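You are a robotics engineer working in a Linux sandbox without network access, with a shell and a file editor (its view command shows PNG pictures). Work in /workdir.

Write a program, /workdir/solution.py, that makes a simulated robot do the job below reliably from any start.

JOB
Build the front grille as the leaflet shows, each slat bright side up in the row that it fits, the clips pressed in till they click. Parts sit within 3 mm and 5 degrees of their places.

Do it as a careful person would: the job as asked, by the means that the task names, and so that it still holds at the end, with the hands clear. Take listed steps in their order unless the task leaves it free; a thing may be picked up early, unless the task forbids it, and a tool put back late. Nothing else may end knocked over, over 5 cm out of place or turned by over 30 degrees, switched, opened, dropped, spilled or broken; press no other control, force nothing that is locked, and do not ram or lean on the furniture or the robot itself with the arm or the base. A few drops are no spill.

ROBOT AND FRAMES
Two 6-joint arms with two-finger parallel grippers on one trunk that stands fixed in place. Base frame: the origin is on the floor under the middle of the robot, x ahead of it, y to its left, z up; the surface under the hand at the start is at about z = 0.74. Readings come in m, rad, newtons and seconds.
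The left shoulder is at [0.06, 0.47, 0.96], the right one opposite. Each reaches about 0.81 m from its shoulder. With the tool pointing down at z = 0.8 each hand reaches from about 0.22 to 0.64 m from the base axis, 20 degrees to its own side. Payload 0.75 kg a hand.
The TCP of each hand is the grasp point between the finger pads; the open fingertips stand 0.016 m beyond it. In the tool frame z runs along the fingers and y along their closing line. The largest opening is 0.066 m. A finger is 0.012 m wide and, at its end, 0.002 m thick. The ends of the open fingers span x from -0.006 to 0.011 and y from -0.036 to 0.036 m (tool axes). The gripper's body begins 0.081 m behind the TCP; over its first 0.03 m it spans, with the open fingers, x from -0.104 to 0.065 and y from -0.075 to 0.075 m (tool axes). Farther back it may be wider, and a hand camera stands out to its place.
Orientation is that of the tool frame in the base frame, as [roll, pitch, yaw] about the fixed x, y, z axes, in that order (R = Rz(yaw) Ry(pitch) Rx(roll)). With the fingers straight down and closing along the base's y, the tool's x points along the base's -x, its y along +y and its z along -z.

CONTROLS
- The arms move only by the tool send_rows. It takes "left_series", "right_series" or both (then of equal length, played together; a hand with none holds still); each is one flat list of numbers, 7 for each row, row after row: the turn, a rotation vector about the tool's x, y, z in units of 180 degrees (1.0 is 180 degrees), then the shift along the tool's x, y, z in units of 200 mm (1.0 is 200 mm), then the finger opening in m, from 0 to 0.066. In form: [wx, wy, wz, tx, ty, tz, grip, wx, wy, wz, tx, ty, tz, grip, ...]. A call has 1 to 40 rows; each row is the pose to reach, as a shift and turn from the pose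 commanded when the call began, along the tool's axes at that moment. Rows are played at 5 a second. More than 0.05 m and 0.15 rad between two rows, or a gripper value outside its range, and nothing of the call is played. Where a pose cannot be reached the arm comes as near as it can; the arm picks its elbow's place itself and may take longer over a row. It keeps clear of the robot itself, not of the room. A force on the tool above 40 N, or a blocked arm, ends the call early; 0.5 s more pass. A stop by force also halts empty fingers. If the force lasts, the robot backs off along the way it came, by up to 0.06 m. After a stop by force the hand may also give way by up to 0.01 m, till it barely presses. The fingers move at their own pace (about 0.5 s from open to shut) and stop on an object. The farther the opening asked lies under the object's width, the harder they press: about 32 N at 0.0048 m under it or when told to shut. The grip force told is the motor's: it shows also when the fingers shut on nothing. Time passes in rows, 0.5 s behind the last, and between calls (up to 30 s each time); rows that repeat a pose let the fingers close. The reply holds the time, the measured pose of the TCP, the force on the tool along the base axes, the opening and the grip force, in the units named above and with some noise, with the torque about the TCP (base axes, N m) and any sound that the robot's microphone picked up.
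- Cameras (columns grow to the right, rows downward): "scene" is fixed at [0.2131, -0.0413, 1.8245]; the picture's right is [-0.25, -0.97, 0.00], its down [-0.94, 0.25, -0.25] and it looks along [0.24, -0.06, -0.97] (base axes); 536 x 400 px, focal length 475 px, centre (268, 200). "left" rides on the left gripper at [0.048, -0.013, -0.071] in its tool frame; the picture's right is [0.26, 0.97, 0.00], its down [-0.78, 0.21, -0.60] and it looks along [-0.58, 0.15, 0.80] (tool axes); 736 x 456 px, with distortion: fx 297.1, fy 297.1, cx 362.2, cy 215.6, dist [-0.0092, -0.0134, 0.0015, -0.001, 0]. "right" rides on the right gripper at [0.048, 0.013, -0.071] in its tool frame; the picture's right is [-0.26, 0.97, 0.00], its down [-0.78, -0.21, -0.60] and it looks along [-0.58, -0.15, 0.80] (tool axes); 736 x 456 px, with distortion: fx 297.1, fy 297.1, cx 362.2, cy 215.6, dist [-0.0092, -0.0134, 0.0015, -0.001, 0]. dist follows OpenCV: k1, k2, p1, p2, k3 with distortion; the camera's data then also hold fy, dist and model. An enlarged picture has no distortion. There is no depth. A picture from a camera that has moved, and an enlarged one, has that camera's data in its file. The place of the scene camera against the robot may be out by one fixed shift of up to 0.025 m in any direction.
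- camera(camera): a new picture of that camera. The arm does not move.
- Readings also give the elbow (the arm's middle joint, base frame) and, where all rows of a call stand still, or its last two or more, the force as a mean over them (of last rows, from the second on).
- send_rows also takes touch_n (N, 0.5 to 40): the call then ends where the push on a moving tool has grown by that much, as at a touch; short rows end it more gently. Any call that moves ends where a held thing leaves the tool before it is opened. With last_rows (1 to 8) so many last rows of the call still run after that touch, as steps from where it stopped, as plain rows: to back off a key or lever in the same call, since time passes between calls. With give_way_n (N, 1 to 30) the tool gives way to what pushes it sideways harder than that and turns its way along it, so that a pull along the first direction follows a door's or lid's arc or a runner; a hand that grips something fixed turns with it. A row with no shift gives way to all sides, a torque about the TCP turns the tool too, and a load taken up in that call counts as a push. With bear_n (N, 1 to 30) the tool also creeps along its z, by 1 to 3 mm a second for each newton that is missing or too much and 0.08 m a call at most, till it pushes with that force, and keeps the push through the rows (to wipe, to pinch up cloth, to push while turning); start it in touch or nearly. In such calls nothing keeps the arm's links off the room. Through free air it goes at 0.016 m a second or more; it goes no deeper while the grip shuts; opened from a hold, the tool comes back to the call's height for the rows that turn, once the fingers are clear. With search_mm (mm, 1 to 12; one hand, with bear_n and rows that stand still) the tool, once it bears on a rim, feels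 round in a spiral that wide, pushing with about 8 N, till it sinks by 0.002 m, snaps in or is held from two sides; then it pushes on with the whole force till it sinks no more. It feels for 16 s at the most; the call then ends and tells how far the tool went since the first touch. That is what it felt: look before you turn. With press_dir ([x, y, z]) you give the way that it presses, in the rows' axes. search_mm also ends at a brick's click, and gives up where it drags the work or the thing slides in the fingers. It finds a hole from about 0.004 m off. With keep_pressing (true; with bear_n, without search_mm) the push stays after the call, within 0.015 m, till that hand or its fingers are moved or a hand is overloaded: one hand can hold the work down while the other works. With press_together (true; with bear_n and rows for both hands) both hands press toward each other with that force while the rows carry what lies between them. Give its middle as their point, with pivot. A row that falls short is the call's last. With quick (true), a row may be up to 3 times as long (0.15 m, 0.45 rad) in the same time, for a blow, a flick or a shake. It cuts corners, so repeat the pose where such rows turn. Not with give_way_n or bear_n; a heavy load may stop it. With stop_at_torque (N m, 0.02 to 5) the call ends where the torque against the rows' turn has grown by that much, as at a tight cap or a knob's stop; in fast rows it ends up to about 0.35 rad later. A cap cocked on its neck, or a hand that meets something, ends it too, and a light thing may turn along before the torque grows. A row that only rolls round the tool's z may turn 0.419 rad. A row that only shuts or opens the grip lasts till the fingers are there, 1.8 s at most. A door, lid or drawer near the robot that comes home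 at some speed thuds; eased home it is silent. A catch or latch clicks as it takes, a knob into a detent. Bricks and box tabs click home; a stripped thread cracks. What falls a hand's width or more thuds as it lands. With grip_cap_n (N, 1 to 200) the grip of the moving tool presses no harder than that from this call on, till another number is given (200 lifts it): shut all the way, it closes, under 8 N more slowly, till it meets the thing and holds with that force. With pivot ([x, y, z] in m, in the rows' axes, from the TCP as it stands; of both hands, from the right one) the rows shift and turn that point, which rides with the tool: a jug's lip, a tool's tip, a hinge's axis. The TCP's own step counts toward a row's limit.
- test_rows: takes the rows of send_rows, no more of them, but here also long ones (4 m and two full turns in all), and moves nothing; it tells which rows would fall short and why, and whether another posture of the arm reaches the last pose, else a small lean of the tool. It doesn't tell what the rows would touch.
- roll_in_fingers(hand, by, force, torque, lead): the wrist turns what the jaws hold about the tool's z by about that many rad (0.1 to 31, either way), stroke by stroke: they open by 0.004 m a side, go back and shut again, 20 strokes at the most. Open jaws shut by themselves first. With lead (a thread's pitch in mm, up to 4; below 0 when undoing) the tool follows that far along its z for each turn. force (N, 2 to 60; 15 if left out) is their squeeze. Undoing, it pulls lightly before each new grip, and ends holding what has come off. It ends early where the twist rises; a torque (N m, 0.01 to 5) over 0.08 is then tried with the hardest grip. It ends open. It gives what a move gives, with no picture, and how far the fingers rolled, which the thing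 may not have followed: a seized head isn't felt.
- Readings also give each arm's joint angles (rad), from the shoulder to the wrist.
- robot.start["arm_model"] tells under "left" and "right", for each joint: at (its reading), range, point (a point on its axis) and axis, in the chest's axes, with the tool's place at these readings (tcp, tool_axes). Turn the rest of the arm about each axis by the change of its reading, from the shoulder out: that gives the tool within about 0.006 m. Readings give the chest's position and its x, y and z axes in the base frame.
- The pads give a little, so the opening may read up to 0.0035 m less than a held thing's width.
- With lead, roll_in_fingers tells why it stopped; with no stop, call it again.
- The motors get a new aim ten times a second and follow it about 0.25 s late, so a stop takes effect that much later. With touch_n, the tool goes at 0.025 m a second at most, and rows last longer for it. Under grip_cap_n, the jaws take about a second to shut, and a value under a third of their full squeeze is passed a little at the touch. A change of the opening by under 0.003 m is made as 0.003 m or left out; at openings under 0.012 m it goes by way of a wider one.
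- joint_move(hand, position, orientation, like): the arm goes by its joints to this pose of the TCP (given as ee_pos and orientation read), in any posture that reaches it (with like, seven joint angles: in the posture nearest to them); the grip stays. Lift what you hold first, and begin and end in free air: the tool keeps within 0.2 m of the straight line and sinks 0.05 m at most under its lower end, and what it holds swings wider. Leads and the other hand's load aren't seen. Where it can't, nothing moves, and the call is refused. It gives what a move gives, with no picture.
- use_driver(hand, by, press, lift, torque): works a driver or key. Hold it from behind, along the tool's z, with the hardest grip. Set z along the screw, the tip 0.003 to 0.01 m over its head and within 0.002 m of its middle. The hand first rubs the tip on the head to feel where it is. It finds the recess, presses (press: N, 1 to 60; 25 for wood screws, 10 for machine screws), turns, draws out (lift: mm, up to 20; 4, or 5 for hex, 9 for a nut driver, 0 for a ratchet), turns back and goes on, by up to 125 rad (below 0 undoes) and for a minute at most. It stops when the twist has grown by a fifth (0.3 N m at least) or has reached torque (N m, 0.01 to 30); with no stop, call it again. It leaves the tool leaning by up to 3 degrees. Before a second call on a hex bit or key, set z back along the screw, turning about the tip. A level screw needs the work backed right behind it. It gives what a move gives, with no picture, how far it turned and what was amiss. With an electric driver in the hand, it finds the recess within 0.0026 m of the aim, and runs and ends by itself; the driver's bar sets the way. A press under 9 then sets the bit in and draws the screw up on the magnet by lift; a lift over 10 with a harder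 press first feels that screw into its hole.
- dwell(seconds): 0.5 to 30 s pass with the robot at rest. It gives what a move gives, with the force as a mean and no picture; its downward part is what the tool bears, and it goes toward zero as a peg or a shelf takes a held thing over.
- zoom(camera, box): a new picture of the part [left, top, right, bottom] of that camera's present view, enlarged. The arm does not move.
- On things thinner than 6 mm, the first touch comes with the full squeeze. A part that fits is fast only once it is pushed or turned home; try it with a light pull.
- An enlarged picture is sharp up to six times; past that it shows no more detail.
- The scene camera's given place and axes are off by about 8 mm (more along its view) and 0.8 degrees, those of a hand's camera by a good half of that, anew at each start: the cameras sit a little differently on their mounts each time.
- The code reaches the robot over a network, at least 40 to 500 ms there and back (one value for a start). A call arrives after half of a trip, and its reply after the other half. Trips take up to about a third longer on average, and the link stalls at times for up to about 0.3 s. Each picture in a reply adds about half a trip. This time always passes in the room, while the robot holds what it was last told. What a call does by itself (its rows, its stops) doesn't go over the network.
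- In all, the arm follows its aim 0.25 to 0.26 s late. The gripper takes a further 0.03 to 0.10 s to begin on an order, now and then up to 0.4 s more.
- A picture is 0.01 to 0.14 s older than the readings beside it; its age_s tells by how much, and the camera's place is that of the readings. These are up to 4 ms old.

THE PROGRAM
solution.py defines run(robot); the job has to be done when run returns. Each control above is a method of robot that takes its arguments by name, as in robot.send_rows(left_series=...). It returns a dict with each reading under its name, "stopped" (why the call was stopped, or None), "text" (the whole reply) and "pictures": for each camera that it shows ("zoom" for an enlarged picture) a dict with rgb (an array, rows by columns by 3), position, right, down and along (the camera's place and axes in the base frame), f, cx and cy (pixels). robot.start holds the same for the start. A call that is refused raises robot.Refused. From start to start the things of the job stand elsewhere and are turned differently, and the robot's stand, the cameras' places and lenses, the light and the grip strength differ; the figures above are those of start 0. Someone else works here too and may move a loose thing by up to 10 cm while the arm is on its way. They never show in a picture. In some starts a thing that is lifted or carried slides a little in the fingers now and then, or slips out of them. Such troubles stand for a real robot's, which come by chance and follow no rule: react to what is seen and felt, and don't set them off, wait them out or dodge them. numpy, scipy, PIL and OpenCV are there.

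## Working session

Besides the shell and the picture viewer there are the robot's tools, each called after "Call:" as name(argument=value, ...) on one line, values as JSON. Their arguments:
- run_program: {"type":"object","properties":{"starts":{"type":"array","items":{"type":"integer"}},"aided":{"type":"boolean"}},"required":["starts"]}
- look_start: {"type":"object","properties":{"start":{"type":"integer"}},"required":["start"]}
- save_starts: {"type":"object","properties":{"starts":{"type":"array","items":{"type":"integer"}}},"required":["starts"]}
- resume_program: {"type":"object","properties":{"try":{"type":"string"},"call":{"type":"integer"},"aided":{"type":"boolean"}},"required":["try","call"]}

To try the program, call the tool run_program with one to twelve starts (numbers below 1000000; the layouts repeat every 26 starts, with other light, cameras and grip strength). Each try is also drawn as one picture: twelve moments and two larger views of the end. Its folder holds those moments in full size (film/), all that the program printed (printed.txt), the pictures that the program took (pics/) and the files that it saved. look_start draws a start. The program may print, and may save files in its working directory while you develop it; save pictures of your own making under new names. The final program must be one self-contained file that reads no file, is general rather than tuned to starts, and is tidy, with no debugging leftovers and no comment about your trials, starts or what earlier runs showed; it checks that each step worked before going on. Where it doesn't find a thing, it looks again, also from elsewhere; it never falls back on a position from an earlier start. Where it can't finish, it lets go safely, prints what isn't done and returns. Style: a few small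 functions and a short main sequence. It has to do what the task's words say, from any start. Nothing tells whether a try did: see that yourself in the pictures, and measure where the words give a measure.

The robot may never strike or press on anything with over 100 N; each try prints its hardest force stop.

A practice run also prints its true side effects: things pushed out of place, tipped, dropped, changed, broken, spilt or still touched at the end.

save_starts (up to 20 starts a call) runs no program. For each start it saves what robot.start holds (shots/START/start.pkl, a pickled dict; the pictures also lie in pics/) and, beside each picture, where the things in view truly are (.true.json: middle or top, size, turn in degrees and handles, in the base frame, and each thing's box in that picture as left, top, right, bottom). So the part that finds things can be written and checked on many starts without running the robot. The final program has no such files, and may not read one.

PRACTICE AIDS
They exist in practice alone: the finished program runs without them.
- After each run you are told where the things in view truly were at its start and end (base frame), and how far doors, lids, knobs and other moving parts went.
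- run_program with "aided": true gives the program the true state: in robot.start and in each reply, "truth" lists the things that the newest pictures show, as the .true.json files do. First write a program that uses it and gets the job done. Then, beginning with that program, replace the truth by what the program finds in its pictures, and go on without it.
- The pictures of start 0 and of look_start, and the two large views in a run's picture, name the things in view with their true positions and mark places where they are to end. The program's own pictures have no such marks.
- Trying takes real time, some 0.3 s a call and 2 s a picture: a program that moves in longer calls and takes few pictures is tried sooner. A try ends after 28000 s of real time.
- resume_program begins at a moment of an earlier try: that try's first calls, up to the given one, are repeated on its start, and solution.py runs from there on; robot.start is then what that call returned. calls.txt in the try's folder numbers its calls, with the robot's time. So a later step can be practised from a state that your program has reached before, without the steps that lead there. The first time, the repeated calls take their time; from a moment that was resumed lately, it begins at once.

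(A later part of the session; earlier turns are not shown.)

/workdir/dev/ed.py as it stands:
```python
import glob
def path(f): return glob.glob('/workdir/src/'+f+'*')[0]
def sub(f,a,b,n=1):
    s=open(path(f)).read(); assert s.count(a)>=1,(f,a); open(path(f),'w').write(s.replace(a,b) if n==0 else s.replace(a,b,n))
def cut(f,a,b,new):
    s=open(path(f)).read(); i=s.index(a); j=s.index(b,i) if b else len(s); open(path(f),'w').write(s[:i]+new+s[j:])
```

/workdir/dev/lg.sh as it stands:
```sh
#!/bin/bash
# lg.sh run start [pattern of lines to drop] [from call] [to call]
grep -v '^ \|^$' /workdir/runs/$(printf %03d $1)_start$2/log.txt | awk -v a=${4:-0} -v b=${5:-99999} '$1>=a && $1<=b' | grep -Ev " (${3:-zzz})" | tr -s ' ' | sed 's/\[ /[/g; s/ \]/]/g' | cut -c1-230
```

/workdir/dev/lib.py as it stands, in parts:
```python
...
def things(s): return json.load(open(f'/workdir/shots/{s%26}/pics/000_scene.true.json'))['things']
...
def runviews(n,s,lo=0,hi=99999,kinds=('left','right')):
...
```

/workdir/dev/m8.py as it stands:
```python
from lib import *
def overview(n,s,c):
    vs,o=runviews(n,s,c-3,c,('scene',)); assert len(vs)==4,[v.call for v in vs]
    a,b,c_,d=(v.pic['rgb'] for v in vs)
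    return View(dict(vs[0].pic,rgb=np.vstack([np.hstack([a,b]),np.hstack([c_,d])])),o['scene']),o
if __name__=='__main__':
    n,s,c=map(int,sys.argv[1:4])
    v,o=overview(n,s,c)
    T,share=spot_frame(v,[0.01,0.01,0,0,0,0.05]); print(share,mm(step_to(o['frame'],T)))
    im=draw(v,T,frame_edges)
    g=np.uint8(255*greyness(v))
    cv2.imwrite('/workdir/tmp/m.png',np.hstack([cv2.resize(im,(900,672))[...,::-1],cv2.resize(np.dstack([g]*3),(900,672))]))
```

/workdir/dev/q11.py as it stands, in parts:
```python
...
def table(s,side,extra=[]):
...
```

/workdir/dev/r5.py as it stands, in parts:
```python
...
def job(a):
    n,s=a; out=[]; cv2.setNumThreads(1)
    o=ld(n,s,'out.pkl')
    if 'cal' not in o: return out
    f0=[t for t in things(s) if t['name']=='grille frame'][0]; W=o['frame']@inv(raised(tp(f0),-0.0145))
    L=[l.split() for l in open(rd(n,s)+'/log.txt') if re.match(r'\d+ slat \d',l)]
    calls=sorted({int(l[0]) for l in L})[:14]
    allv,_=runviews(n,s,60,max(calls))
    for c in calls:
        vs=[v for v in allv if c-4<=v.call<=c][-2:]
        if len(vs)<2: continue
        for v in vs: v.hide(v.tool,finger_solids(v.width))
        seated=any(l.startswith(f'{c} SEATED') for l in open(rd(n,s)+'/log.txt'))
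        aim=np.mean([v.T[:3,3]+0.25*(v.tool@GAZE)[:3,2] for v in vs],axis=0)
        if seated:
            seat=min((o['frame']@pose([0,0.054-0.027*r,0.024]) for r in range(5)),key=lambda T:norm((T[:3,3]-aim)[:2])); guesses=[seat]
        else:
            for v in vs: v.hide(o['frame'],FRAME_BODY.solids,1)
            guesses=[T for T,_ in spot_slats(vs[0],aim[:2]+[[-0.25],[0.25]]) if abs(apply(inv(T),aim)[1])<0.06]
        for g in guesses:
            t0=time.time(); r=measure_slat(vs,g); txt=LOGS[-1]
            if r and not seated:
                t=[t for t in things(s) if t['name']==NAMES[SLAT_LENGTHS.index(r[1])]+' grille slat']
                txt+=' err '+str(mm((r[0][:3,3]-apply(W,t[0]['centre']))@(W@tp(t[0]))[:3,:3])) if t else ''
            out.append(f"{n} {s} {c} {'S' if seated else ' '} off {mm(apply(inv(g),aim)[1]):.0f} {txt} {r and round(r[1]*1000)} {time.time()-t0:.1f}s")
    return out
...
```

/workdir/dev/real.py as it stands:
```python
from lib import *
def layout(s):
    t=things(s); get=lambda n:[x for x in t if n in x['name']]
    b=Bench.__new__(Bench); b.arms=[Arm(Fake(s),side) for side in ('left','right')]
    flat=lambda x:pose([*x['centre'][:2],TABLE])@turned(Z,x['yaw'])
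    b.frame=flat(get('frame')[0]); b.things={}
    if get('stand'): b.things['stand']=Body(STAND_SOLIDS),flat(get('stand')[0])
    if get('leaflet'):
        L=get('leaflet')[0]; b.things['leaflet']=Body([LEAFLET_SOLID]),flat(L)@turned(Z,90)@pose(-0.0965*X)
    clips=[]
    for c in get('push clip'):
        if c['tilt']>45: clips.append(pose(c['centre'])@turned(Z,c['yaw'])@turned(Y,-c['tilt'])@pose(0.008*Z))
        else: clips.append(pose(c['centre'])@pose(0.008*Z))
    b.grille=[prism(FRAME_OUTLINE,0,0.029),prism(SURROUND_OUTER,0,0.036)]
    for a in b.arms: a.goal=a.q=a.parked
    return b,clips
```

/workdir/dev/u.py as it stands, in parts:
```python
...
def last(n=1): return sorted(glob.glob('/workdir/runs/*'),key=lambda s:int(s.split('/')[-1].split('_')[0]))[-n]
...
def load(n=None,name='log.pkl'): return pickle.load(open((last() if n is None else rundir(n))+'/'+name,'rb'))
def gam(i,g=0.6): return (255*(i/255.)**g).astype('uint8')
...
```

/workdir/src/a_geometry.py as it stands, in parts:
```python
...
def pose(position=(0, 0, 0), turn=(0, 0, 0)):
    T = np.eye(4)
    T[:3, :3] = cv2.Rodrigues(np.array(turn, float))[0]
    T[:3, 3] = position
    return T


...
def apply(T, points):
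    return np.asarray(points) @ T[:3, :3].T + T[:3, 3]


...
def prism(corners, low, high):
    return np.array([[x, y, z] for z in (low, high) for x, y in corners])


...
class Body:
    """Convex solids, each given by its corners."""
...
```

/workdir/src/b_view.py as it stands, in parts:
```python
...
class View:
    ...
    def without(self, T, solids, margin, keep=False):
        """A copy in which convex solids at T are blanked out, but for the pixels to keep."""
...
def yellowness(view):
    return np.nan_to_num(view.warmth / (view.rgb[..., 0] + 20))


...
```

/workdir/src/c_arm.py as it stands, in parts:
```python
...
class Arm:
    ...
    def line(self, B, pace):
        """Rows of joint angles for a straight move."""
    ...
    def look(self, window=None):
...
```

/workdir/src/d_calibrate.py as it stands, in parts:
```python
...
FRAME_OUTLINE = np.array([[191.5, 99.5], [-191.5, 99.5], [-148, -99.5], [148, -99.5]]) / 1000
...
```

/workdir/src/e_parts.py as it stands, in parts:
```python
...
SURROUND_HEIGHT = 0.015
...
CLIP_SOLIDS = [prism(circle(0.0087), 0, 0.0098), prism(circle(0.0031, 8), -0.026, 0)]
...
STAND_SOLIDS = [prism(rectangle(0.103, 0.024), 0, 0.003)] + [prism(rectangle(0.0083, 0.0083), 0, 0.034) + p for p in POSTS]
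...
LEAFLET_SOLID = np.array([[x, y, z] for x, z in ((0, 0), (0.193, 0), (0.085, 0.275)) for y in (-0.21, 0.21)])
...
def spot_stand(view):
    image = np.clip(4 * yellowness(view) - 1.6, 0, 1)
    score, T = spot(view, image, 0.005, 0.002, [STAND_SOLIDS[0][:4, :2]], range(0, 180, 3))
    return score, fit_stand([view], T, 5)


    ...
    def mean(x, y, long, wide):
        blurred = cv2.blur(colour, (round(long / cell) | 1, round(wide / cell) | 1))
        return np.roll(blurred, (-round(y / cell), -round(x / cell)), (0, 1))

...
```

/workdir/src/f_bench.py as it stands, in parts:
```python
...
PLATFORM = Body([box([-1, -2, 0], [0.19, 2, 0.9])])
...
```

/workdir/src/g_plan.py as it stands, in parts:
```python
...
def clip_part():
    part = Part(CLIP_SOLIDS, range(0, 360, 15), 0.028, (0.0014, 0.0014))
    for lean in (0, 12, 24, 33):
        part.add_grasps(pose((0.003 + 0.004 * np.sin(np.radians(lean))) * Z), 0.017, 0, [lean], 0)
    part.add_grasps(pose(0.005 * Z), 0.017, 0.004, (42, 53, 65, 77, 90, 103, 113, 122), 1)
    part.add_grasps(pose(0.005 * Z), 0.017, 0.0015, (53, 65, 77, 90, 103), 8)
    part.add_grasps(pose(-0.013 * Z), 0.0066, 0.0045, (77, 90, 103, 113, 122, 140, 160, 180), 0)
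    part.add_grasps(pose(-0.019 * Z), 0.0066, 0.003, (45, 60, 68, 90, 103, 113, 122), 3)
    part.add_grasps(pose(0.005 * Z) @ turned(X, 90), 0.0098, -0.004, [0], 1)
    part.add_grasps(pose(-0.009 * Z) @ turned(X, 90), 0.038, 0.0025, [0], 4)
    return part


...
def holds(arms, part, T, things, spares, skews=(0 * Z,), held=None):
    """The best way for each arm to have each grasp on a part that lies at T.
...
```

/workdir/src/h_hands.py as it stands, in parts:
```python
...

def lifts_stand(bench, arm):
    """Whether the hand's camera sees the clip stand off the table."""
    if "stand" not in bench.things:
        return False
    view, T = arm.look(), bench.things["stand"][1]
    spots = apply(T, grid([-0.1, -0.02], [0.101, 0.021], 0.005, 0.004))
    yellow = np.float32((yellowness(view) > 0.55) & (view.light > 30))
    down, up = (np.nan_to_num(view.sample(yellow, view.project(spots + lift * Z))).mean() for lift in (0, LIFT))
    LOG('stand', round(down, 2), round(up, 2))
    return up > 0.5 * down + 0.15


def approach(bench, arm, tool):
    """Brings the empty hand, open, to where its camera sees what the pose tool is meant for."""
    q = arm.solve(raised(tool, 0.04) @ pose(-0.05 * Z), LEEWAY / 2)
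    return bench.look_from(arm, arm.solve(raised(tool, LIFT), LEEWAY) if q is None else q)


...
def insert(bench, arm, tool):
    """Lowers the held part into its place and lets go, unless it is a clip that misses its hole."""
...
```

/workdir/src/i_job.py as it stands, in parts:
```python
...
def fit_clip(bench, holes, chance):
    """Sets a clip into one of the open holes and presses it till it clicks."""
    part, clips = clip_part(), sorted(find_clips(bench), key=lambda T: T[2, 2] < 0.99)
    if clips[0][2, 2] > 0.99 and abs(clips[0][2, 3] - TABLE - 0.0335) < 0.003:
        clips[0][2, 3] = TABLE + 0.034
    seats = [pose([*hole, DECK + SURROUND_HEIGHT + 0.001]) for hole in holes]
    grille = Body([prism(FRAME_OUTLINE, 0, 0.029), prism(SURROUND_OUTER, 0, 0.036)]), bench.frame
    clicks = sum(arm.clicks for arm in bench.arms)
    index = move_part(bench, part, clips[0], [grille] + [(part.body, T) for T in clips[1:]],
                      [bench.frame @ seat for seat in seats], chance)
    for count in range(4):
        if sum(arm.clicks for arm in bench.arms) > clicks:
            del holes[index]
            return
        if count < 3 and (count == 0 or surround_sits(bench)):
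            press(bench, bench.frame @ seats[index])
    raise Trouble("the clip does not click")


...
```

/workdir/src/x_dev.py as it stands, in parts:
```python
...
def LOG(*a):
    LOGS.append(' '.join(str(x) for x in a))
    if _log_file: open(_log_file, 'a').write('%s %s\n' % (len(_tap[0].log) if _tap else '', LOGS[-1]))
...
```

View /workdir/tmp/m.png

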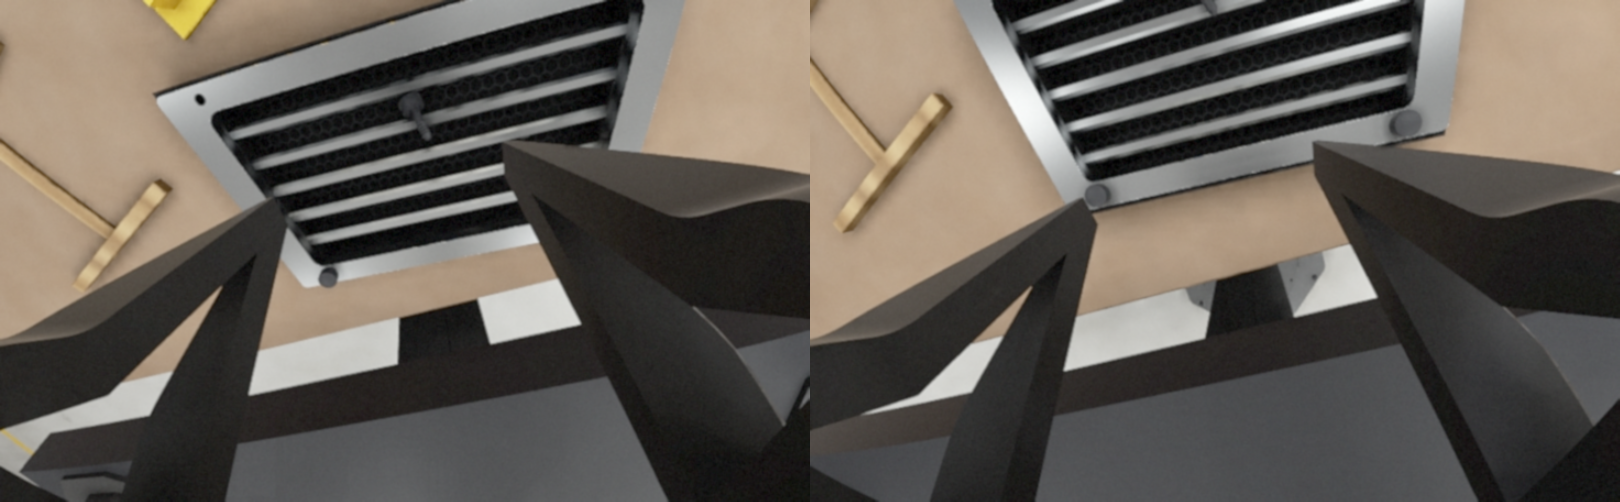

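```bash
cd /workdir/dev && grep -H " stand " ../runs/03[5-7]_start*/log.txt | sed 's/..\/runs\/0//; s/_start/ /; s/\/log.txt:/ /' | awk '$6>0.1 || $5<0.6 {printf "%s,%s,%s:%s/%s ",$1,$2,$3,$5,$6}'; echo; grep -c " stand " ../runs/03[5-7]_start*/log.txt | awk -F: '{s+=$2} END {print s}'; ./lg.sh 37 51 'shine|slat |around|travel|things|frame' 385 470 | cut -c1-190
```

```text
35,26,159:0.92/0.18 35,26,230:0.0/0.0 35,26,302:0.0/0.0 35,26,351:0.46/0.23 35,26,439:0.0/0.0 35,27,158:0.35/0.86 35,27,161:the/stand 35,27,193:0.72/0.16 35,27,321:0.25/0.0 35,27,587:0.65/0.15 35,30,157:0.38/0.15 35,32,189:0.26/0.14 35,32,257:0.48/0.13 35,36,165:0.01/0.0 35,36,334:0.26/0.07 35,36,437:0.6/0.11 35,44,157:0.37/0.03 35,44,231:0.19/0.0 36,27,444:0.64/0.29 36,30,171:0.41/0.4 36,30,174:the/stand 36,30,206:0.38/0.18 36,30,298:0.4/0.15 36,30,503:0.18/0.0 36,32,172:0.16/0.02 36,32,250:0.02/0.0 36,32,370:0.32/0.14 36,32,472:0.42/0.0 36,38,171:0.35/0.04 36,38,248:0.12/0.67 36,38,251:the/stand 36,38,286:0.21/0.12 36,38,362:0.58/0.07 36,38,495:0.3/0.0 36,38,534:0.39/0.0 36,42,172:0.9/0.15 36,42,250:0.94/0.54 36,42,298:0.32/0.13 36,42,375:0.0/0.0 36,42,479:0.0/0.0 36,44,224:0.62/0.32 36,44,328:0.33/0.06 36,44,406:0.42/0.26 36,44,447:0.0/0.0 36,44,549:0.02/0.01 36,46,171:0.88/0.16 36,46,250:0.18/0.04 36,46,289:0.48/0.15 36,46,466:0.12/0.0 36,51,248:0.8/0.32 36,51,563:0.0/0.0 37,29,505:0.58/0.05 37,29,625:0.46/0.15 37,37,546:0.94/0.13 37,37,625:0.54/0.16 37,37,714:0.04/0.0 37,37,887:0.46/0.13 37,39,458:0.59/0.09 37,43,545:0.29/0.02 37,43,615:0.0/0.0 37,48,470:0.3/0.18 37,48,533:0.52/0.16 37,48,628:0.03/0.0 37,49,901:0.0/0.0 37,49,1046:0.2/0.0 37,49,1342:0.91/0.36 37,51,444:0.56/0.3 
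85
392 clip 1.0 0.99 [598.5 -59.7 33.1] [0. 0. 1.]
392 plan 2.5 r [0. 0. 4.6] 24 c1.8 0.029; r [0. 0. 4.6] 24 c0.7 0.026;
395 confirm 1.0 [-0.1 -0.1 -0.1]
400 settle [0.5 0.8 1.7 3.1 -2.8 -0.3]
401 miss [-0.7 0.1 -2.3]
405 settle [0.5 0.8 1.6 2.4 -3.4 -0.8]
406 miss [-0.7 -0.3 -0.3]
407 closed right 16.3 17.0 [1. 0.4 -0.3 -1. 1.1 -2.7]
409 stand 0.64 0.09
412 held 0.74 0.76 [0.1 2.3] 0 [0. -0.6]
412 plan 0.7 r [0.2 -0. 7.] 23 c0.0 None; r [0.2 -0. 7.] 23 c0.7 0.026;
413 STOP send_rows stopped in row 6 (right hand): the held thing left the tool; the commanded pose is now the measured one
413 TROUBLE the right arm was stopped: stopped in row 6 (right hand): the held thing left the tool; the commanded pose is now the measured one
415 ===== clip 1 1
431 clip 0.95 0.55 [599.7 32. 13.8] [-0.57 -0.79 0.21]
431 plan 23.5 l [-0. -4. 5.] 90 c15.5 0.03; r [0. 0. 3.] 0 c0.0 None; r [0. 0. 3.] 0 c0.0 0.026;
435 confirm 0.79 [-0.3 -0.4 0.]
440 settle [0.9 -0.2 2.1 -6.1 -3.6 0.5]
441 miss [1.4 -0.2 0.]
442 closed left 14.1 9.8 [-1.2 -0. -0. -2.4 -3.1 1.7]
444 stand 0.56 0.3
444 TROUBLE the clip is askew in the fingers
446 STOP send_rows stopped in row 12 (left hand): the held thing left the tool; the commanded pose is now the measured one
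```

```bash
cd /workdir/dev && cat > m14.py <<'E'
from lib import *
ims=[]
for n,s,c in eval(sys.argv[1]):
    v=runviews(n,s,c,c,('left','right','scene'))[0][0]; im=cv2.resize(gam(v.rgb),(533,330)); cv2.putText(im,f'{n} {s} {c}',(5,20),0,0.6,(255,0,0),2); ims.append(im)
while len(ims)%3: ims.append(ims[0]*0)
cv2.imwrite('/workdir/tmp/m.png',np.vstack([np.hstack(ims[i:i+3]) for i in range(0,len(ims),3)])[...,::-1])
E
python3 m14.py "[(37,51,395),(37,51,409),(37,51,412),(35,27,158),(36,30,171),(36,38,248),(36,42,250),(36,51,248),(37,49,1342)]"
```

```text
(no output)
```

View /workdir/tmp/m.png

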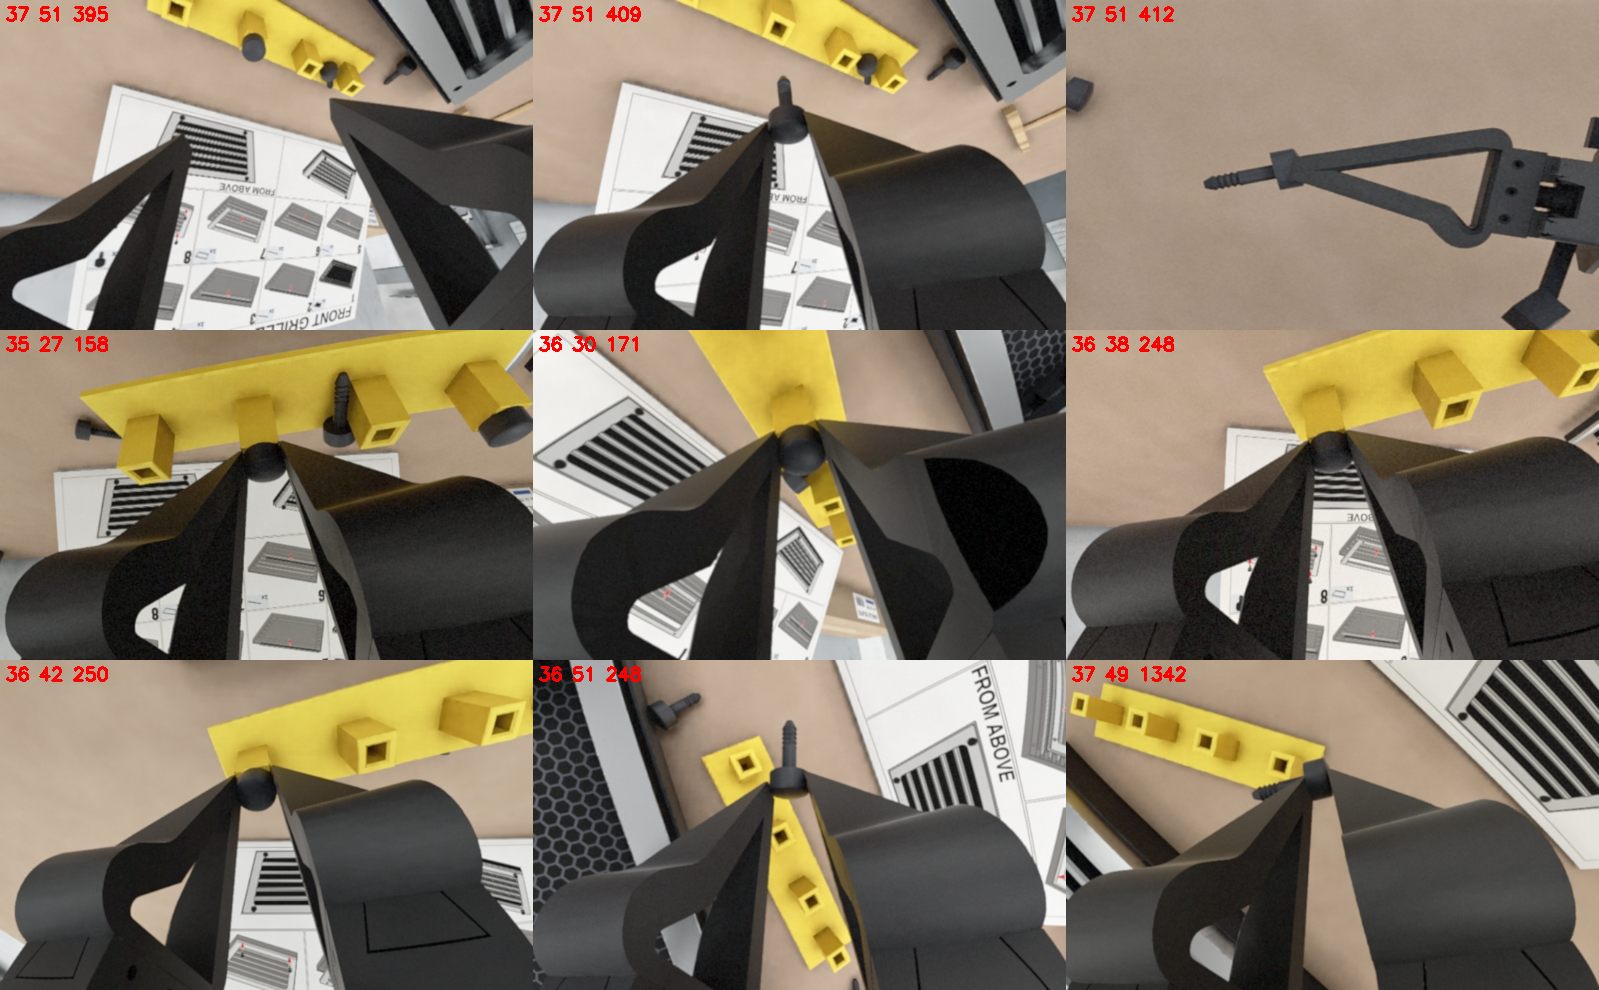

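```bash
cd /workdir/dev && cat > m15.py <<'E'
import glob,re,numpy as np
rows=[]
for f in sorted(glob.glob('/workdir/runs/03[5-7]_start*/log.txt')):
    L=[l.replace('[',' ').replace(']',' ').replace(';',' ').split() for l in open(f)]
    plan=None
    for i,w in enumerate(L):
        if len(w)<2: continue
        if w[1]=='clip' and len(w)==10: last=w
        if w[1]=='plan': plan=w
        if w[1]=='closed': closed=w; kind='over' if plan[9]=='None' else 'stand' if float(last[9])>0.99 else 'pick'; want=plan[10+1:10+5] if kind=='over' else plan[4:8]
        if w[1]=='held' and L[i+1][1]=='plan' and closed[4]=='17.0':
            got=L[i+1][4:8]; lost='left' in L[i+2] and 'STOP' in L[i+2]
            rows.append((kind,float(want[2]),float(want[3]),float(closed[7]),float(w[5]),float(got[2]),lost))
for k in ('stand','over','pick'):
    r=np.array([x[1:] for x in rows if x[0]==k and x[2]<40]); 
    if len(r): print(k,len(r),'planned',r[:,0].mean().round(1),'closed dz',r[:,2].mean().round(1),r[:,2].std().round(1),'seen dz',r[:,3].mean().round(1),r[:,3].std().round(1),'got',np.sort(r[:,4]),'lost',r[r[:,5]>0,4])
E
python3 m15.py; python3 m14.py "[(37,51,435),(37,51,444),(36,44,224)]"; ./lg.sh 37 51 'shine|slat |around|travel|things|frame' 415 470 | cut -c1-190 | grep -v settle | head -5
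```

```text
415 ===== clip 1 1
431 clip 0.95 0.55 [599.7 32. 13.8] [-0.57 -0.79 0.21]
431 plan 23.5 l [-0. -4. 5.] 90 c15.5 0.03; r [0. 0. 3.] 0 c0.0 None; r [0. 0. 3.] 0 c0.0 0.026;
435 confirm 0.79 [-0.3 -0.4 0.]
441 miss [1.4 -0.2 0.]Traceback (most recent call last):
  File "/workdir/dev/m15.py", line 10, in <module>
    if w[1]=='closed': closed=w; kind='over' if plan[9]=='None' else 'stand' if float(last[9])>0.99 else 'pick'; want=plan[10+1:10+5] if kind=='over' else plan[4:8]
                                                                                      ^^^^
NameError: name 'last' is not defined. Did you mean: 'list'?
```

View /workdir/tmp/m.png

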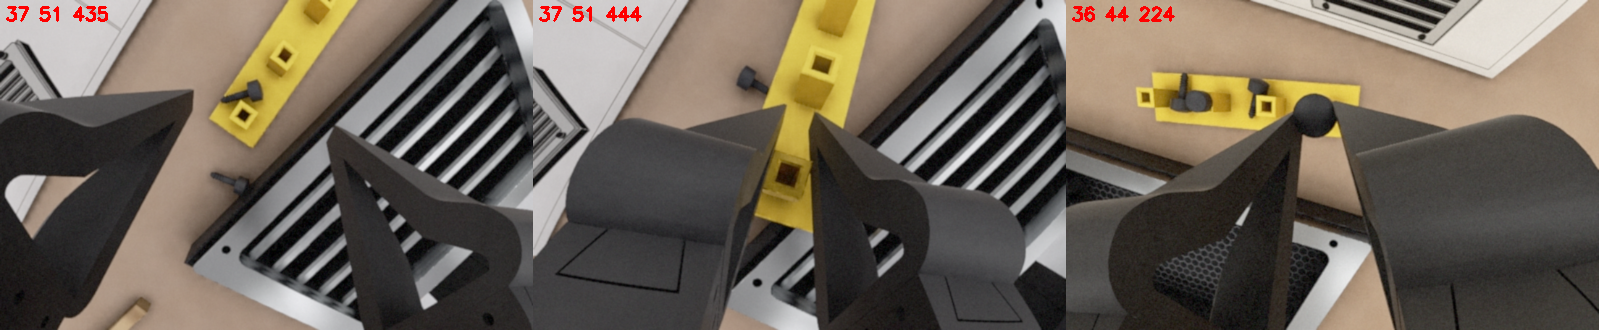

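```bash
cd /workdir/dev && sed -i "s/if w\[1\]=='clip' and len(w)==10: last=w/if w[1]=='clip' and len(w)==10: last=w\n        if w[1]=='=====': last=[0]*10/" m15.py && python3 m15.py; cat > m16.py <<'E'
from m8 import *
res=[]
for f in sorted(glob.glob('/workdir/runs/03[5-7]_start*/log.txt')):
    n,s=int(f.split('/')[3][:3]),int(f.split('/')[3].split('start')[1]); L=[l.split() for l in open(f)]; b=None
    for i,w in enumerate(L):
        if len(w)>1 and w[1]=='things': tc=int(w[0])
        if len(w)==4 and w[1]=='stand':
            c=int(w[0]); v=runviews(n,s,c,c)[0][0]; sc,o=overview(n,s,tc); T=spot_stand(sc)[1]
            yellow=cv2.erode(np.uint8((yellowness(v)>0.55)&(v.light>30)),np.ones((3,3)))>0
            out=[(yellow&np.isfinite(v.without(T,STAND_SOLIDS,m).light)).mean() for m in (10,20)]
            exp=np.isnan(v.without(T,STAND_SOLIDS,0).light).mean()
            res.append((round(out[1]*100,2),round(out[0]*100,2),round(yellow.mean()*100,1),round(exp*100,1),n,s,c))
for r in sorted(res)[-14:]: print(r)
E
python3 m16.py | sed 's/np.float64//g'
```

```text
stand 20 planned 4.3 closed dz -0.5 0.7 seen dz 0.7 0.7 got [1.7 2.3 2.7 2.7 3.1 3.4 3.5 3.7 3.8 3.8 4.  4.1 4.3 4.5 5.1 5.3 5.5 5.6
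 6.4 7. ] lost []
over 24 planned 3.0 closed dz -1.6 1.5 seen dz 1.2 0.9 got [-1.7 -1.3  0.5  0.7  0.9  1.1  1.1  1.3  1.4  2.   2.6  3.4  3.6  3.6
  3.7  3.7  3.7  3.8  4.   4.1  4.7  5.9  7.4  7.5] lost []
pick 23 planned 4.4 closed dz -0.1 1.0 seen dz 0.3 0.7 got [1.8 2.3 2.3 3.7 3.7 4.  4.1 4.2 4.2 4.2 4.4 5.  5.1 5.3 5.4 5.5 5.6 6.2
 6.4 6.6 6.7 6.8 7. ] lost [6.4]
((0.01), (0.01), (3.4), (3.7), 37, 39, 603)
((0.01), (0.01), (3.7), (3.9), 37, 43, 687)
((0.01), (0.01), (4.2), (4.8), 35, 36, 437)
((0.01), (0.01), (4.7), (5.4), 37, 43, 473)
((0.03), (0.03), (2.1), (2.3), 36, 38, 362)
((0.05), (0.05), (7.0), (8.2), 37, 49, 1342)
((0.09), (0.09), (2.4), (2.5), 36, 51, 342)
((0.41), (0.92), (6.1), (7.9), 35, 26, 351)
((1.21), (1.7), (7.3), (6.4), 37, 51, 444)
((1.75), (2.61), (7.6), (5.6), 36, 30, 171)
((2.57), (4.21), (13.8), (8.6), 36, 42, 250)
((2.88), (3.8), (7.8), (6.7), 36, 44, 406)
((9.73), (10.88), (13.6), (2.4), 36, 38, 248)
((12.53), (14.18), (19.7), (7.7), 35, 27, 158)
```

```bash
cd /workdir && python3 - <<'E'
import sys; sys.path.insert(0,'dev')
from ed import *
cut('h_','def lifts_stand','def approach','''def lifts_stand(bench, arm):
    """Whether the hand's camera sees the clip stand elsewhere than in its place on the table."""
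    if "stand" not in bench.things:
        return False
    view = arm.look().without(bench.things["stand"][1], STAND_SOLIDS, 10)
    yellow = cv2.erode(np.uint8((yellowness(view) > 0.55) & (view.light > 30)), np.ones((3, 3)))
    LOG('stand', round(100 * yellow.mean(), 2))
    return yellow.mean() > 0.012


''')
sub('g_','pose((0.003 + 0.004 * np.sin','pose((0.002 + 0.004 * np.sin')
sub('i_','DECK + SURROUND_HEIGHT + 0.001]','DECK + SURROUND_HEIGHT + 0.002]')
E
dev/lg.sh 37 29 'shine|slat |around|travel|things|frame|settle|surround|SEATED|low|stand' 560 700 | cut -c1-170; echo;  dev/lg.sh 37 39 'shine|slat |around|travel|things|frame|settle|surround|SEATED|low|stand' 480 760 | cut -c1-170
```

```text
564 clip 1.0 0.71 [607. 31. 9.] [-0.96 0.12 0.26]
564 clip 0.64 0.23 [624.9 30.4 -10.6] [0.98 -0.14 -0.1]
564 plan 19.7 l [0. 0. 5.2] 32 c18.3 0.032; l [0. 0. 5.2] 32 c1.4 0.026;
568 confirm 0.74 [0.3 0.1 0.2]
574 miss [0.7 -1.7 0.9]
579 miss [-0.6 0.9 -1.8]
584 miss [-0.6 2.5 -4.9]
585 closed left 0.0 17.0 [2.3 3. 0.3 -10.4 12.9 3.6]
587 TROUBLE the fingers did not get hold of the part
589 ===== clip 2 1
603 clip 0.99 0.61 [586.6 -277.7 13.7] [-0.02 -0.97 0.25]
603 clip 0.68 0.3 [591.2 -268.7 9.] [0.03 -0.1 -0.99]
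603 plan 4.5 r [0. 0. 5.2] 33 c3.2 0.029; r [0. 0. 5.2] 33 c1.3 0.026;
606 confirm 0.86 [-0.2 -0.1 -0.]
612 miss [-0.5 -0.6 -2.5]
617 miss [1.8 -0.9 1.7]
622 miss [-0. 1.4 1.3]
623 closed right 16.3 17.0 [1.8 -0.9 -0.2 -1.7 1.1 1.9]
628 held 0.74 0.71 [0.1 0.2] -2 [1.2 -1.4]
628 plan 1.4 r [1.6 -0. 6.2] 34 c0.0 None; r [1.6 -0. 6.2] 34 c1.4 0.026;
664 press 14.0 [0.9 -1.2 -0.4] [-1.3, 2.9, 16.3] 1
672 ===== clip 3 0
687 clip 0.98 0.68 [649. -3.6 8.8] [-0.05 -0.97 0.24]
687 clip 0.73 0.2 [644.5 10.8 8.] [0.02 0.19 -0.98]
687 TROUBLE the part lies where no hand can take it
689 ===== clip 3 1

495 press 10.0 [0.3 0.7 -0.] [-1.2, -3.9, 19.5] 1
503 ===== clip 2 0
517 clip 0.96 0.55 [595.3 40.9 13.9] [-0.97 0.12 0.19]
517 plan 16.2 l [0. 0. 5.2] 32 c14.9 0.031; l [0. 0. 5.2] 32 c1.3 0.026;
520 confirm 0.76 [0.3 0.2 0.2]
526 miss [-0.3 1.3 -1.9]
531 miss [1.3 -1.4 1.6]
536 miss [-7.9 3.5 -19.4]
537 TROUBLE the fingers did not get hold of the part
539 ===== clip 2 1
553 clip 0.95 0.56 [602. 37.4 13.5] [-0.96 0.12 0.25]
553 plan 14.5 l [0. 0. 5.2] 32 c13.2 0.029; l [0. 0. 5.2] 32 c1.3 0.026;
556 confirm 0.69 [0. -0.1 0.1]
562 miss [-1.6 0.4 -2.8]
567 miss [0.2 -2.3 2.6]
572 miss [1. -0.1 -0.3]
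573 closed left 0.0 17.0 [-0.6 0.7 0.8 2.3 2.1 -3.3]
575 TROUBLE the fingers did not get hold of the part
577 ===== clip 2 2
591 clip 0.98 0.76 [582.4 228. 9.1] [-0.66 0.71 0.24]
591 clip 0.7 0.24 [595.9 216.8 -1.1] [0.14 0.32 -0.94]
591 plan 4.4 l [0. 0. 5.2] 32 c3.1 0.029; l [0. 0. 5.2] 32 c1.3 0.026;
594 confirm 0.81 [-0.1 -0. -0.1]
600 miss [-0.8 -0.4 -0.4]
601 closed left 16.3 17.0 [2.6 -1.3 -0.3 2.4 5.5 3.2]
606 held 0.75 0.71 [-1.7 0.9] 2 [0.6 0.8]
606 plan 1.4 l [1.1 -0. 5.1] 34 c0.0 None; l [1.1 -0. 5.1] 34 c1.4 0.026;
639 press 10.0 [0.7 0.2 -0.6] [-4.2, 4.5, 20.7] 1
646 ===== clip 3 0
661 clip 0.99 0.68 [589.9 -54.3 8.8] [-0.48 -0.84 0.23]
661 clip 0.71 0.24 [594.4 -41.6 3.6] [0.11 0.94 -0.33]
661 plan 3.8 r [0. 0. 5.2] 32 c2.3 0.029; r [0. 0. 5.2] 32 c1.4 0.026;
664 confirm 0.9 [0.3 -0.2 0.]
670 miss [0.5 1.4 0.9]
671 closed right 15.9 17.0 [-0.8 1.4 0.6 -5.1 -2.4 0.6]
676 held 0.75 0.74 [-1.1 -0.] 1 [0.2 -1.]
676 plan 1.5 r [-1.3 0. 6.7] 34 c0.0 None; r [-1.3 0. 6.7] 34 c1.5 0.026;
711 press 18.0 [0. 1.2 -0.3] [-8.1, -6.7, 20.1] 1
719 ===== clip 4 0
735 clip 1.0 0.69 [711.6 38.5 9.] [0.84 -0.48 0.25]
735 clip 0.79 0.26 [716.7 34.6 8.6] [-0.64 0.66 0.39]
735 clip 0.63 0.3 [743.4 19.2 30.8] [0. 0. 1.]
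735 clip 0.61 0.2 [753.6 5.2 22.2] [0.22 -0.23 -0.95]
735 TROUBLE the part lies where no hand can take it
737 ===== clip 4 1
753 clip 1.0 0.72 [711.4 38.7 9.3] [0.84 -0.47 0.27]
753 clip 0.82 0.26 [716.8 34.1 8.] [-0.64 0.67 0.39]
753 clip 0.63 0.25 [741.2 17.2 25.4] [0. 0. 1.]
753 clip 0.62 0.26 [748.7 13.9 23.3] [0.66 -0.74 0.11]
753 TROUBLE the part lies where no hand can take it
755 ===== clip 4 2
```

```bash
cd /workdir/dev && cat e9.py; cat > m17.py <<'E'
import glob,re,numpy as np
# outcome of every clip take by kind and cost
rows=[]
for f in sorted(glob.glob('/workdir/runs/03[5-7]_start*/log.txt')):
    L=[l.replace('[',' ').replace(']',' ').replace(';',' ').split() for l in open(f)]; clip=False
    for i,w in enumerate(L):
        if len(w)<3: continue
        if w[1]=='=====': clip=w[2]=='clip'; first=None
        if w[1]=='clip' and len(w)==10 and float(w[3])>0.35 and float(w[2])+float(w[3])>1.2 and first is None: first=w
        if clip and w[1]=='plan' and w[9]!='None':
            res='?'
            for x in L[i+1:i+14]:
                if x[1]=='TROUBLE': res=' '.join(x[3:6]); break
                if x[1]=='held': res='ok'; break
            miss=[x for x in L[i+1:i+10] if x[1]=='miss']
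            rows.append((tuple(w[4:8]),float(w[8][1:]),w[9],res,len(miss),f.split('/')[3],w[0],first[4:7],first[9]))
for r in sorted(rows,key=lambda r:r[1]):
    if r[1]>5 or r[3]!='ok': print(' '.join(r[0]),*r[1:7],' '.join(r[7]),r[8])
print(len(rows),sum(r[1]<=5 for r in rows))
E
python3 m17.py
```

```text
from real import *
part=clip_part()
for s in map(int,sys.argv[1:]):
    b,clips=layout(s)
    for T in clips:
        if T[2,2]>0.9: continue
        fx=[(Body(b.grille),b.frame),*b.things.values(),(PLATFORM,np.eye(4))]; t=time.time()
        skews = [0.25 * (yaw * Z + tilt * T[:3, 1]) for yaw in range(-3, 4) for tilt in (-1, 0, 1)]
        takes=holds(b.arms,part,T,fx,[0.012,0.007],skews); t1=time.time()
        ends=[p for h in HOLES for p in holds(b.arms,part,b.frame@pose([*h,0.04]),fx,[0.009])]; t2=time.time()
        LOGS.clear(); plan(b,part,takes,ends)
        print(s,T[:2,3].round(2),'%.0f %.0f %.0f'%(t1-t,t2-t1,time.time()-t2),'best %.0f'%min((h.cost for h in takes),default=99),*LOGS,flush=True)Traceback (most recent call last):
  File "/workdir/dev/m17.py", line 16, in <module>
    rows.append((tuple(w[4:8]),float(w[8][1:]),w[9],res,len(miss),f.split('/')[3],w[0],first[4:7],first[9]))
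                                                                                       ~~~~~^^^^^
TypeError: 'NoneType' object is not subscriptable
```

```bash
cd /workdir/dev && sed -i "s/first\[4:7\],first\[9\]))/(first or ['?']*10)[4:7],(first or ['?']*10)[9]))/" m17.py && python3 m17.py | sed 's/_start/,/'
```

```text
-4.1 0. -11.2 113 0.3 0.019 clip is askew 0 036,51 544 ? ? ? ?
0. 0. 3. 11 0.6 0.029 stand came up 0 036,30 152 587.3 -156.6 33.2 1.
0. 0. 4. 24 0.7 0.029 stand came up 0 035,27 144 573.6 -101.3 33.5 1.
0. 0. 4. 24 0.7 0.029 fingers did not 0 035,27 252 574.2 -102.1 33.5 1.
0. 0. 4. 24 1.2 0.029 stand came up 0 036,38 229 650.6 -147. 33.6 1.
0. 0. 4.7 33 1.3 0.029 fingers did not 0 036,44 153 582.7 -45. 33.4 1.
0. 0. 4.7 33 1.3 0.029 fingers did not 0 036,44 283 561.3 63.7 33.6 1.
0. 0. 4.7 33 1.7 0.029 fingers did not 0 035,32 146 606.9 -48.1 33.6 1.
0. 0. 4.7 33 2.3 0.029 fingers did not 0 035,32 366 604.8 284.1 8.7 0.25
0. 0. 3. 11 2.6 0.029 fingers did not 0 035,27 281 574.2 -102.1 33.5 1.
-0. -4. 5. 90 2.7 0.022 fingers did not 1 037,49 1213 629.2 -149.8 9. 0.03
0. 0. 4. 24 2.8 0.029 fingers did not 0 036,44 178 582.8 -45.2 33.3 1.
-0. -4. 5. 90 3.0 0.022 fingers did not 0 036,27 308 583.8 -65. 13.8 0.23
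0. 0. 4.7 33 3.2 0.029 fingers did not 0 035,32 392 605. 283.9 8.4 0.26
0. 0. 4. 24 4.8 0.029 fingers did not 0 035,32 418 604.8 283.9 8.9 0.25
-0. -4. 5. 90 5.1 0.025 ok 1 037,48 616 580.3 96.6 8.4 0.26
-3.2 0. 2.6 52 5.3 0.029 ok 0 036,46 270 590.9 -216.2 14.3 0.23
-2.7 0. 2. 41 5.5 0.029 ok 1 037,43 603 625.7 81.9 8.7 0.25
-4.4 0. -14. 77 6.7 0.019 ok 3 037,37 603 638.3 -273.1 13.6 0.23
0. 2.5 -9. 90 7.2 0.05 ok 0 035,36 423 624. 50.2 13.4 0.23
-4.5 0. -13. 89 8.0 0.019 fingers did not 0 035,27 538 556. -63.9 13.4 0.22
-0. -4. 5. 90 8.5 0.027 clip is askew 0 036,44 387 553.1 97.8 13.5 0.26
0. 0. 4.7 32 11.3 0.024 ok 0 036,32 453 570. -221.1 8.8 0.25
0. 0. 5.2 32 13.2 0.029 fingers did not 3 037,39 553 602. 37.4 13.5 0.25
-3.2 0. 2.6 52 14.2 0.029 ok 1 037,37 875 612.3 -188.2 13.8 0.18
0. 2.5 -9. 90 14.9 0.05 ok 0 035,26 340 575.7 -230.6 13.9 0.26
0. 2.5 -9. 90 14.9 0.05 fingers did not 0 035,27 457 578.3 -59.4 13.4 0.2
0. 0. 5.2 32 14.9 0.031 fingers did not 3 037,39 517 595.3 40.9 13.9 0.19
-0. -4. 5. 90 15.5 0.03 clip is askew 1 037,51 431 599.7 32. 13.8 0.21
0. 2.5 -9. 90 16.0 0.045 fingers did not 0 035,27 498 569.6 -60.3 13.5 0.2
0. 2.5 -9. 90 16.4 0.05 fingers did not 0 035,30 215 609. -126.8 13.6 0.24
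2.5 0. -17.4 122 16.7 0.022 ok 0 036,42 460 601.8 -29. 8.2 0.22
0. 2.5 -9. 90 17.6 0.05 fingers did not 0 035,30 244 609.1 -126.7 13.4 0.23
0. 0. 4.7 32 18.1 0.032 clip is askew 0 036,46 231 625.5 -128.6 14.3 0.24
0. 0. 5.2 32 18.3 0.032 fingers did not 3 037,29 564 607. 31. 9. 0.26
-0. -4. 5. 90 18.9 0.025 fingers did not 0 036,38 421 580.8 -24.4 14.2 0.23
-0. -4. 5. 90 19.1 0.028 ok 0 036,32 350 584.1 31.1 8.5 0.02
4.4 0. -14. 77 19.3 0.026 fingers did not 0 036,38 451 581.6 -23.5 13.8 0.25
-3.2 0. 2.6 52 20.5 0.026 clip is askew 0 035,32 333 583.1 28.6 8.5 0.01
2.8 0. -17.8 113 20.9 0.014 fingers did not 0 035,30 273 609. -127. 14.1 0.24
0. 0. 4.7 33 21.0 0.031 ok 0 036,51 229 600.2 32.5 14.4 0.19
2.8 0. -17.8 113 22.6 0.014 fingers did not 0 035,30 299 610.9 -125.9 13.4 0.25
2.9 0. -18.3 103 25.5 0.019 fingers did not 0 035,44 292 580.3 28.6 13. 0.2
0. 0. 4.7 32 25.7 0.034 clip is askew 0 036,38 476 595.7 -13.2 13.7 0.25
2.9 0. -18.3 103 28.5 0.019 fingers did not 0 035,44 319 590.1 33.4 13.2 0.23
4. 0. 5. 90 31.4 0.031 clip is askew 0 035,27 573 553.3 -67. 14.1 0.23
0. 2.5 -9. 90 31.4 0.057 fingers did not 0 035,44 347 599.7 39.6 13.6 0.24
3. 0. -19. 90 37.4 0.018 fingers did not 0 035,44 376 600.8 38.8 13.6 0.25
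109 76
```

```bash
cd /workdir/dev && python3 - <<'E'
s=open('real.py').read()
s=s.replace("    t=things(s); get=","    t=allthings(s); get=")
s=s.replace("def layout(s):","""def allthings(s):
    out=[]
    for k in range(s%26,160,26):
        for f in glob.glob(f'/workdir/shots/{k}/pics/*.true.json'):
            for x in json.load(open(f))['things']:
                if not any(y['name']==x['name'] and norm(np.subtract(y['centre'],x['centre']))<0.008 for y in out): out.append(x)
    return out
def layout(s):""")
open('real.py','w').write(s)
E
cat > m18.py <<'E'
from real import *
part=clip_part(); res={}
for s in range(int(sys.argv[1]),26,2):
    b,clips=layout(s); res[s]=[]
    for T in clips:
        if T[2,2]>0.9: res[s].append((T,None)); continue
        fx=[(Body(b.grille),b.frame),*b.things.values(),(PLATFORM,np.eye(4))]+[(part.body,S) for S in clips if S is not T and S[2,2]<0.9]
        skews = [0.25 * (yaw * Z + tilt * T[:3, 1]) for yaw in range(-3, 4) for tilt in (-1, 0, 1)] if abs(T[2,2])<0.9 else [0*Z]
        takes=holds(b.arms,part,T,fx,[0.012,0.007],skews)
        res[s].append((T,min((h.cost for h in takes),default=99)))
pickle.dump(res,open('hard%s.pkl'%sys.argv[1],'wb'))
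E
(python3 m18.py 0 & python3 m18.py 1; wait); cat > m19.py <<'E'
from real import *
res={**pickle.load(open('hard0.pkl','rb')),**pickle.load(open('hard1.pkl','rb'))}
def poly(im,P,col,fill=True):
    u=np.int32((np.c_[0.2-P[:,1],0.72-P[:,0]]+[0,0])*1000*0.8*16); h=cv2.convexHull(u)
    cv2.fillConvexPoly(im,h,col,cv2.LINE_AA,4)
ims=[]
for s in range(26):
    b,clips=layout(s); im=np.full((200,400,3),235,np.uint8)
    poly(im,apply(b.frame,prism(FRAME_OUTLINE,0,0)),(120,120,120))
    if 'leaflet' in b.things: poly(im,apply(b.things['leaflet'][1],LEAFLET_SOLID),(255,220,220))
    for k,S in enumerate(STAND_SOLIDS): poly(im,apply(b.things['stand'][1],S),(0,220,240) if k==0 else (0,140,170))
    for T,c in res[s]:
        col=(0,0,0) if c is None else (0,130,0) if c<8 else (0,0,230)
        for S in CLIP_SOLIDS: poly(im,apply(T,S),col)
        if c is not None: cv2.putText(im,'%.0f'%c+('d' if T[2,2]<-0.9 else ''),(int((0.2-T[1,3])*800)-8,int((0.72-T[0,3])*800)-25),0,0.45,col,1)
    cv2.line(im,(160,0),(160,8),(0,0,0)); cv2.line(im,(0,96),(8,96),(0,0,0))
    cv2.putText(im,'%d (%d)'%(s,len(clips)),(3,15),0,0.5,(0,0,0),1); im[-1]=0; im[:,-1]=0; ims.append(im)
while len(ims)%4: ims.append(ims[0]*0)
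cv2.imwrite('/workdir/tmp/m.png',np.vstack([np.hstack(ims[i:i+4]) for i in range(0,len(ims),4)]))
E
python3 m19.py
```

```text
(no output)
```

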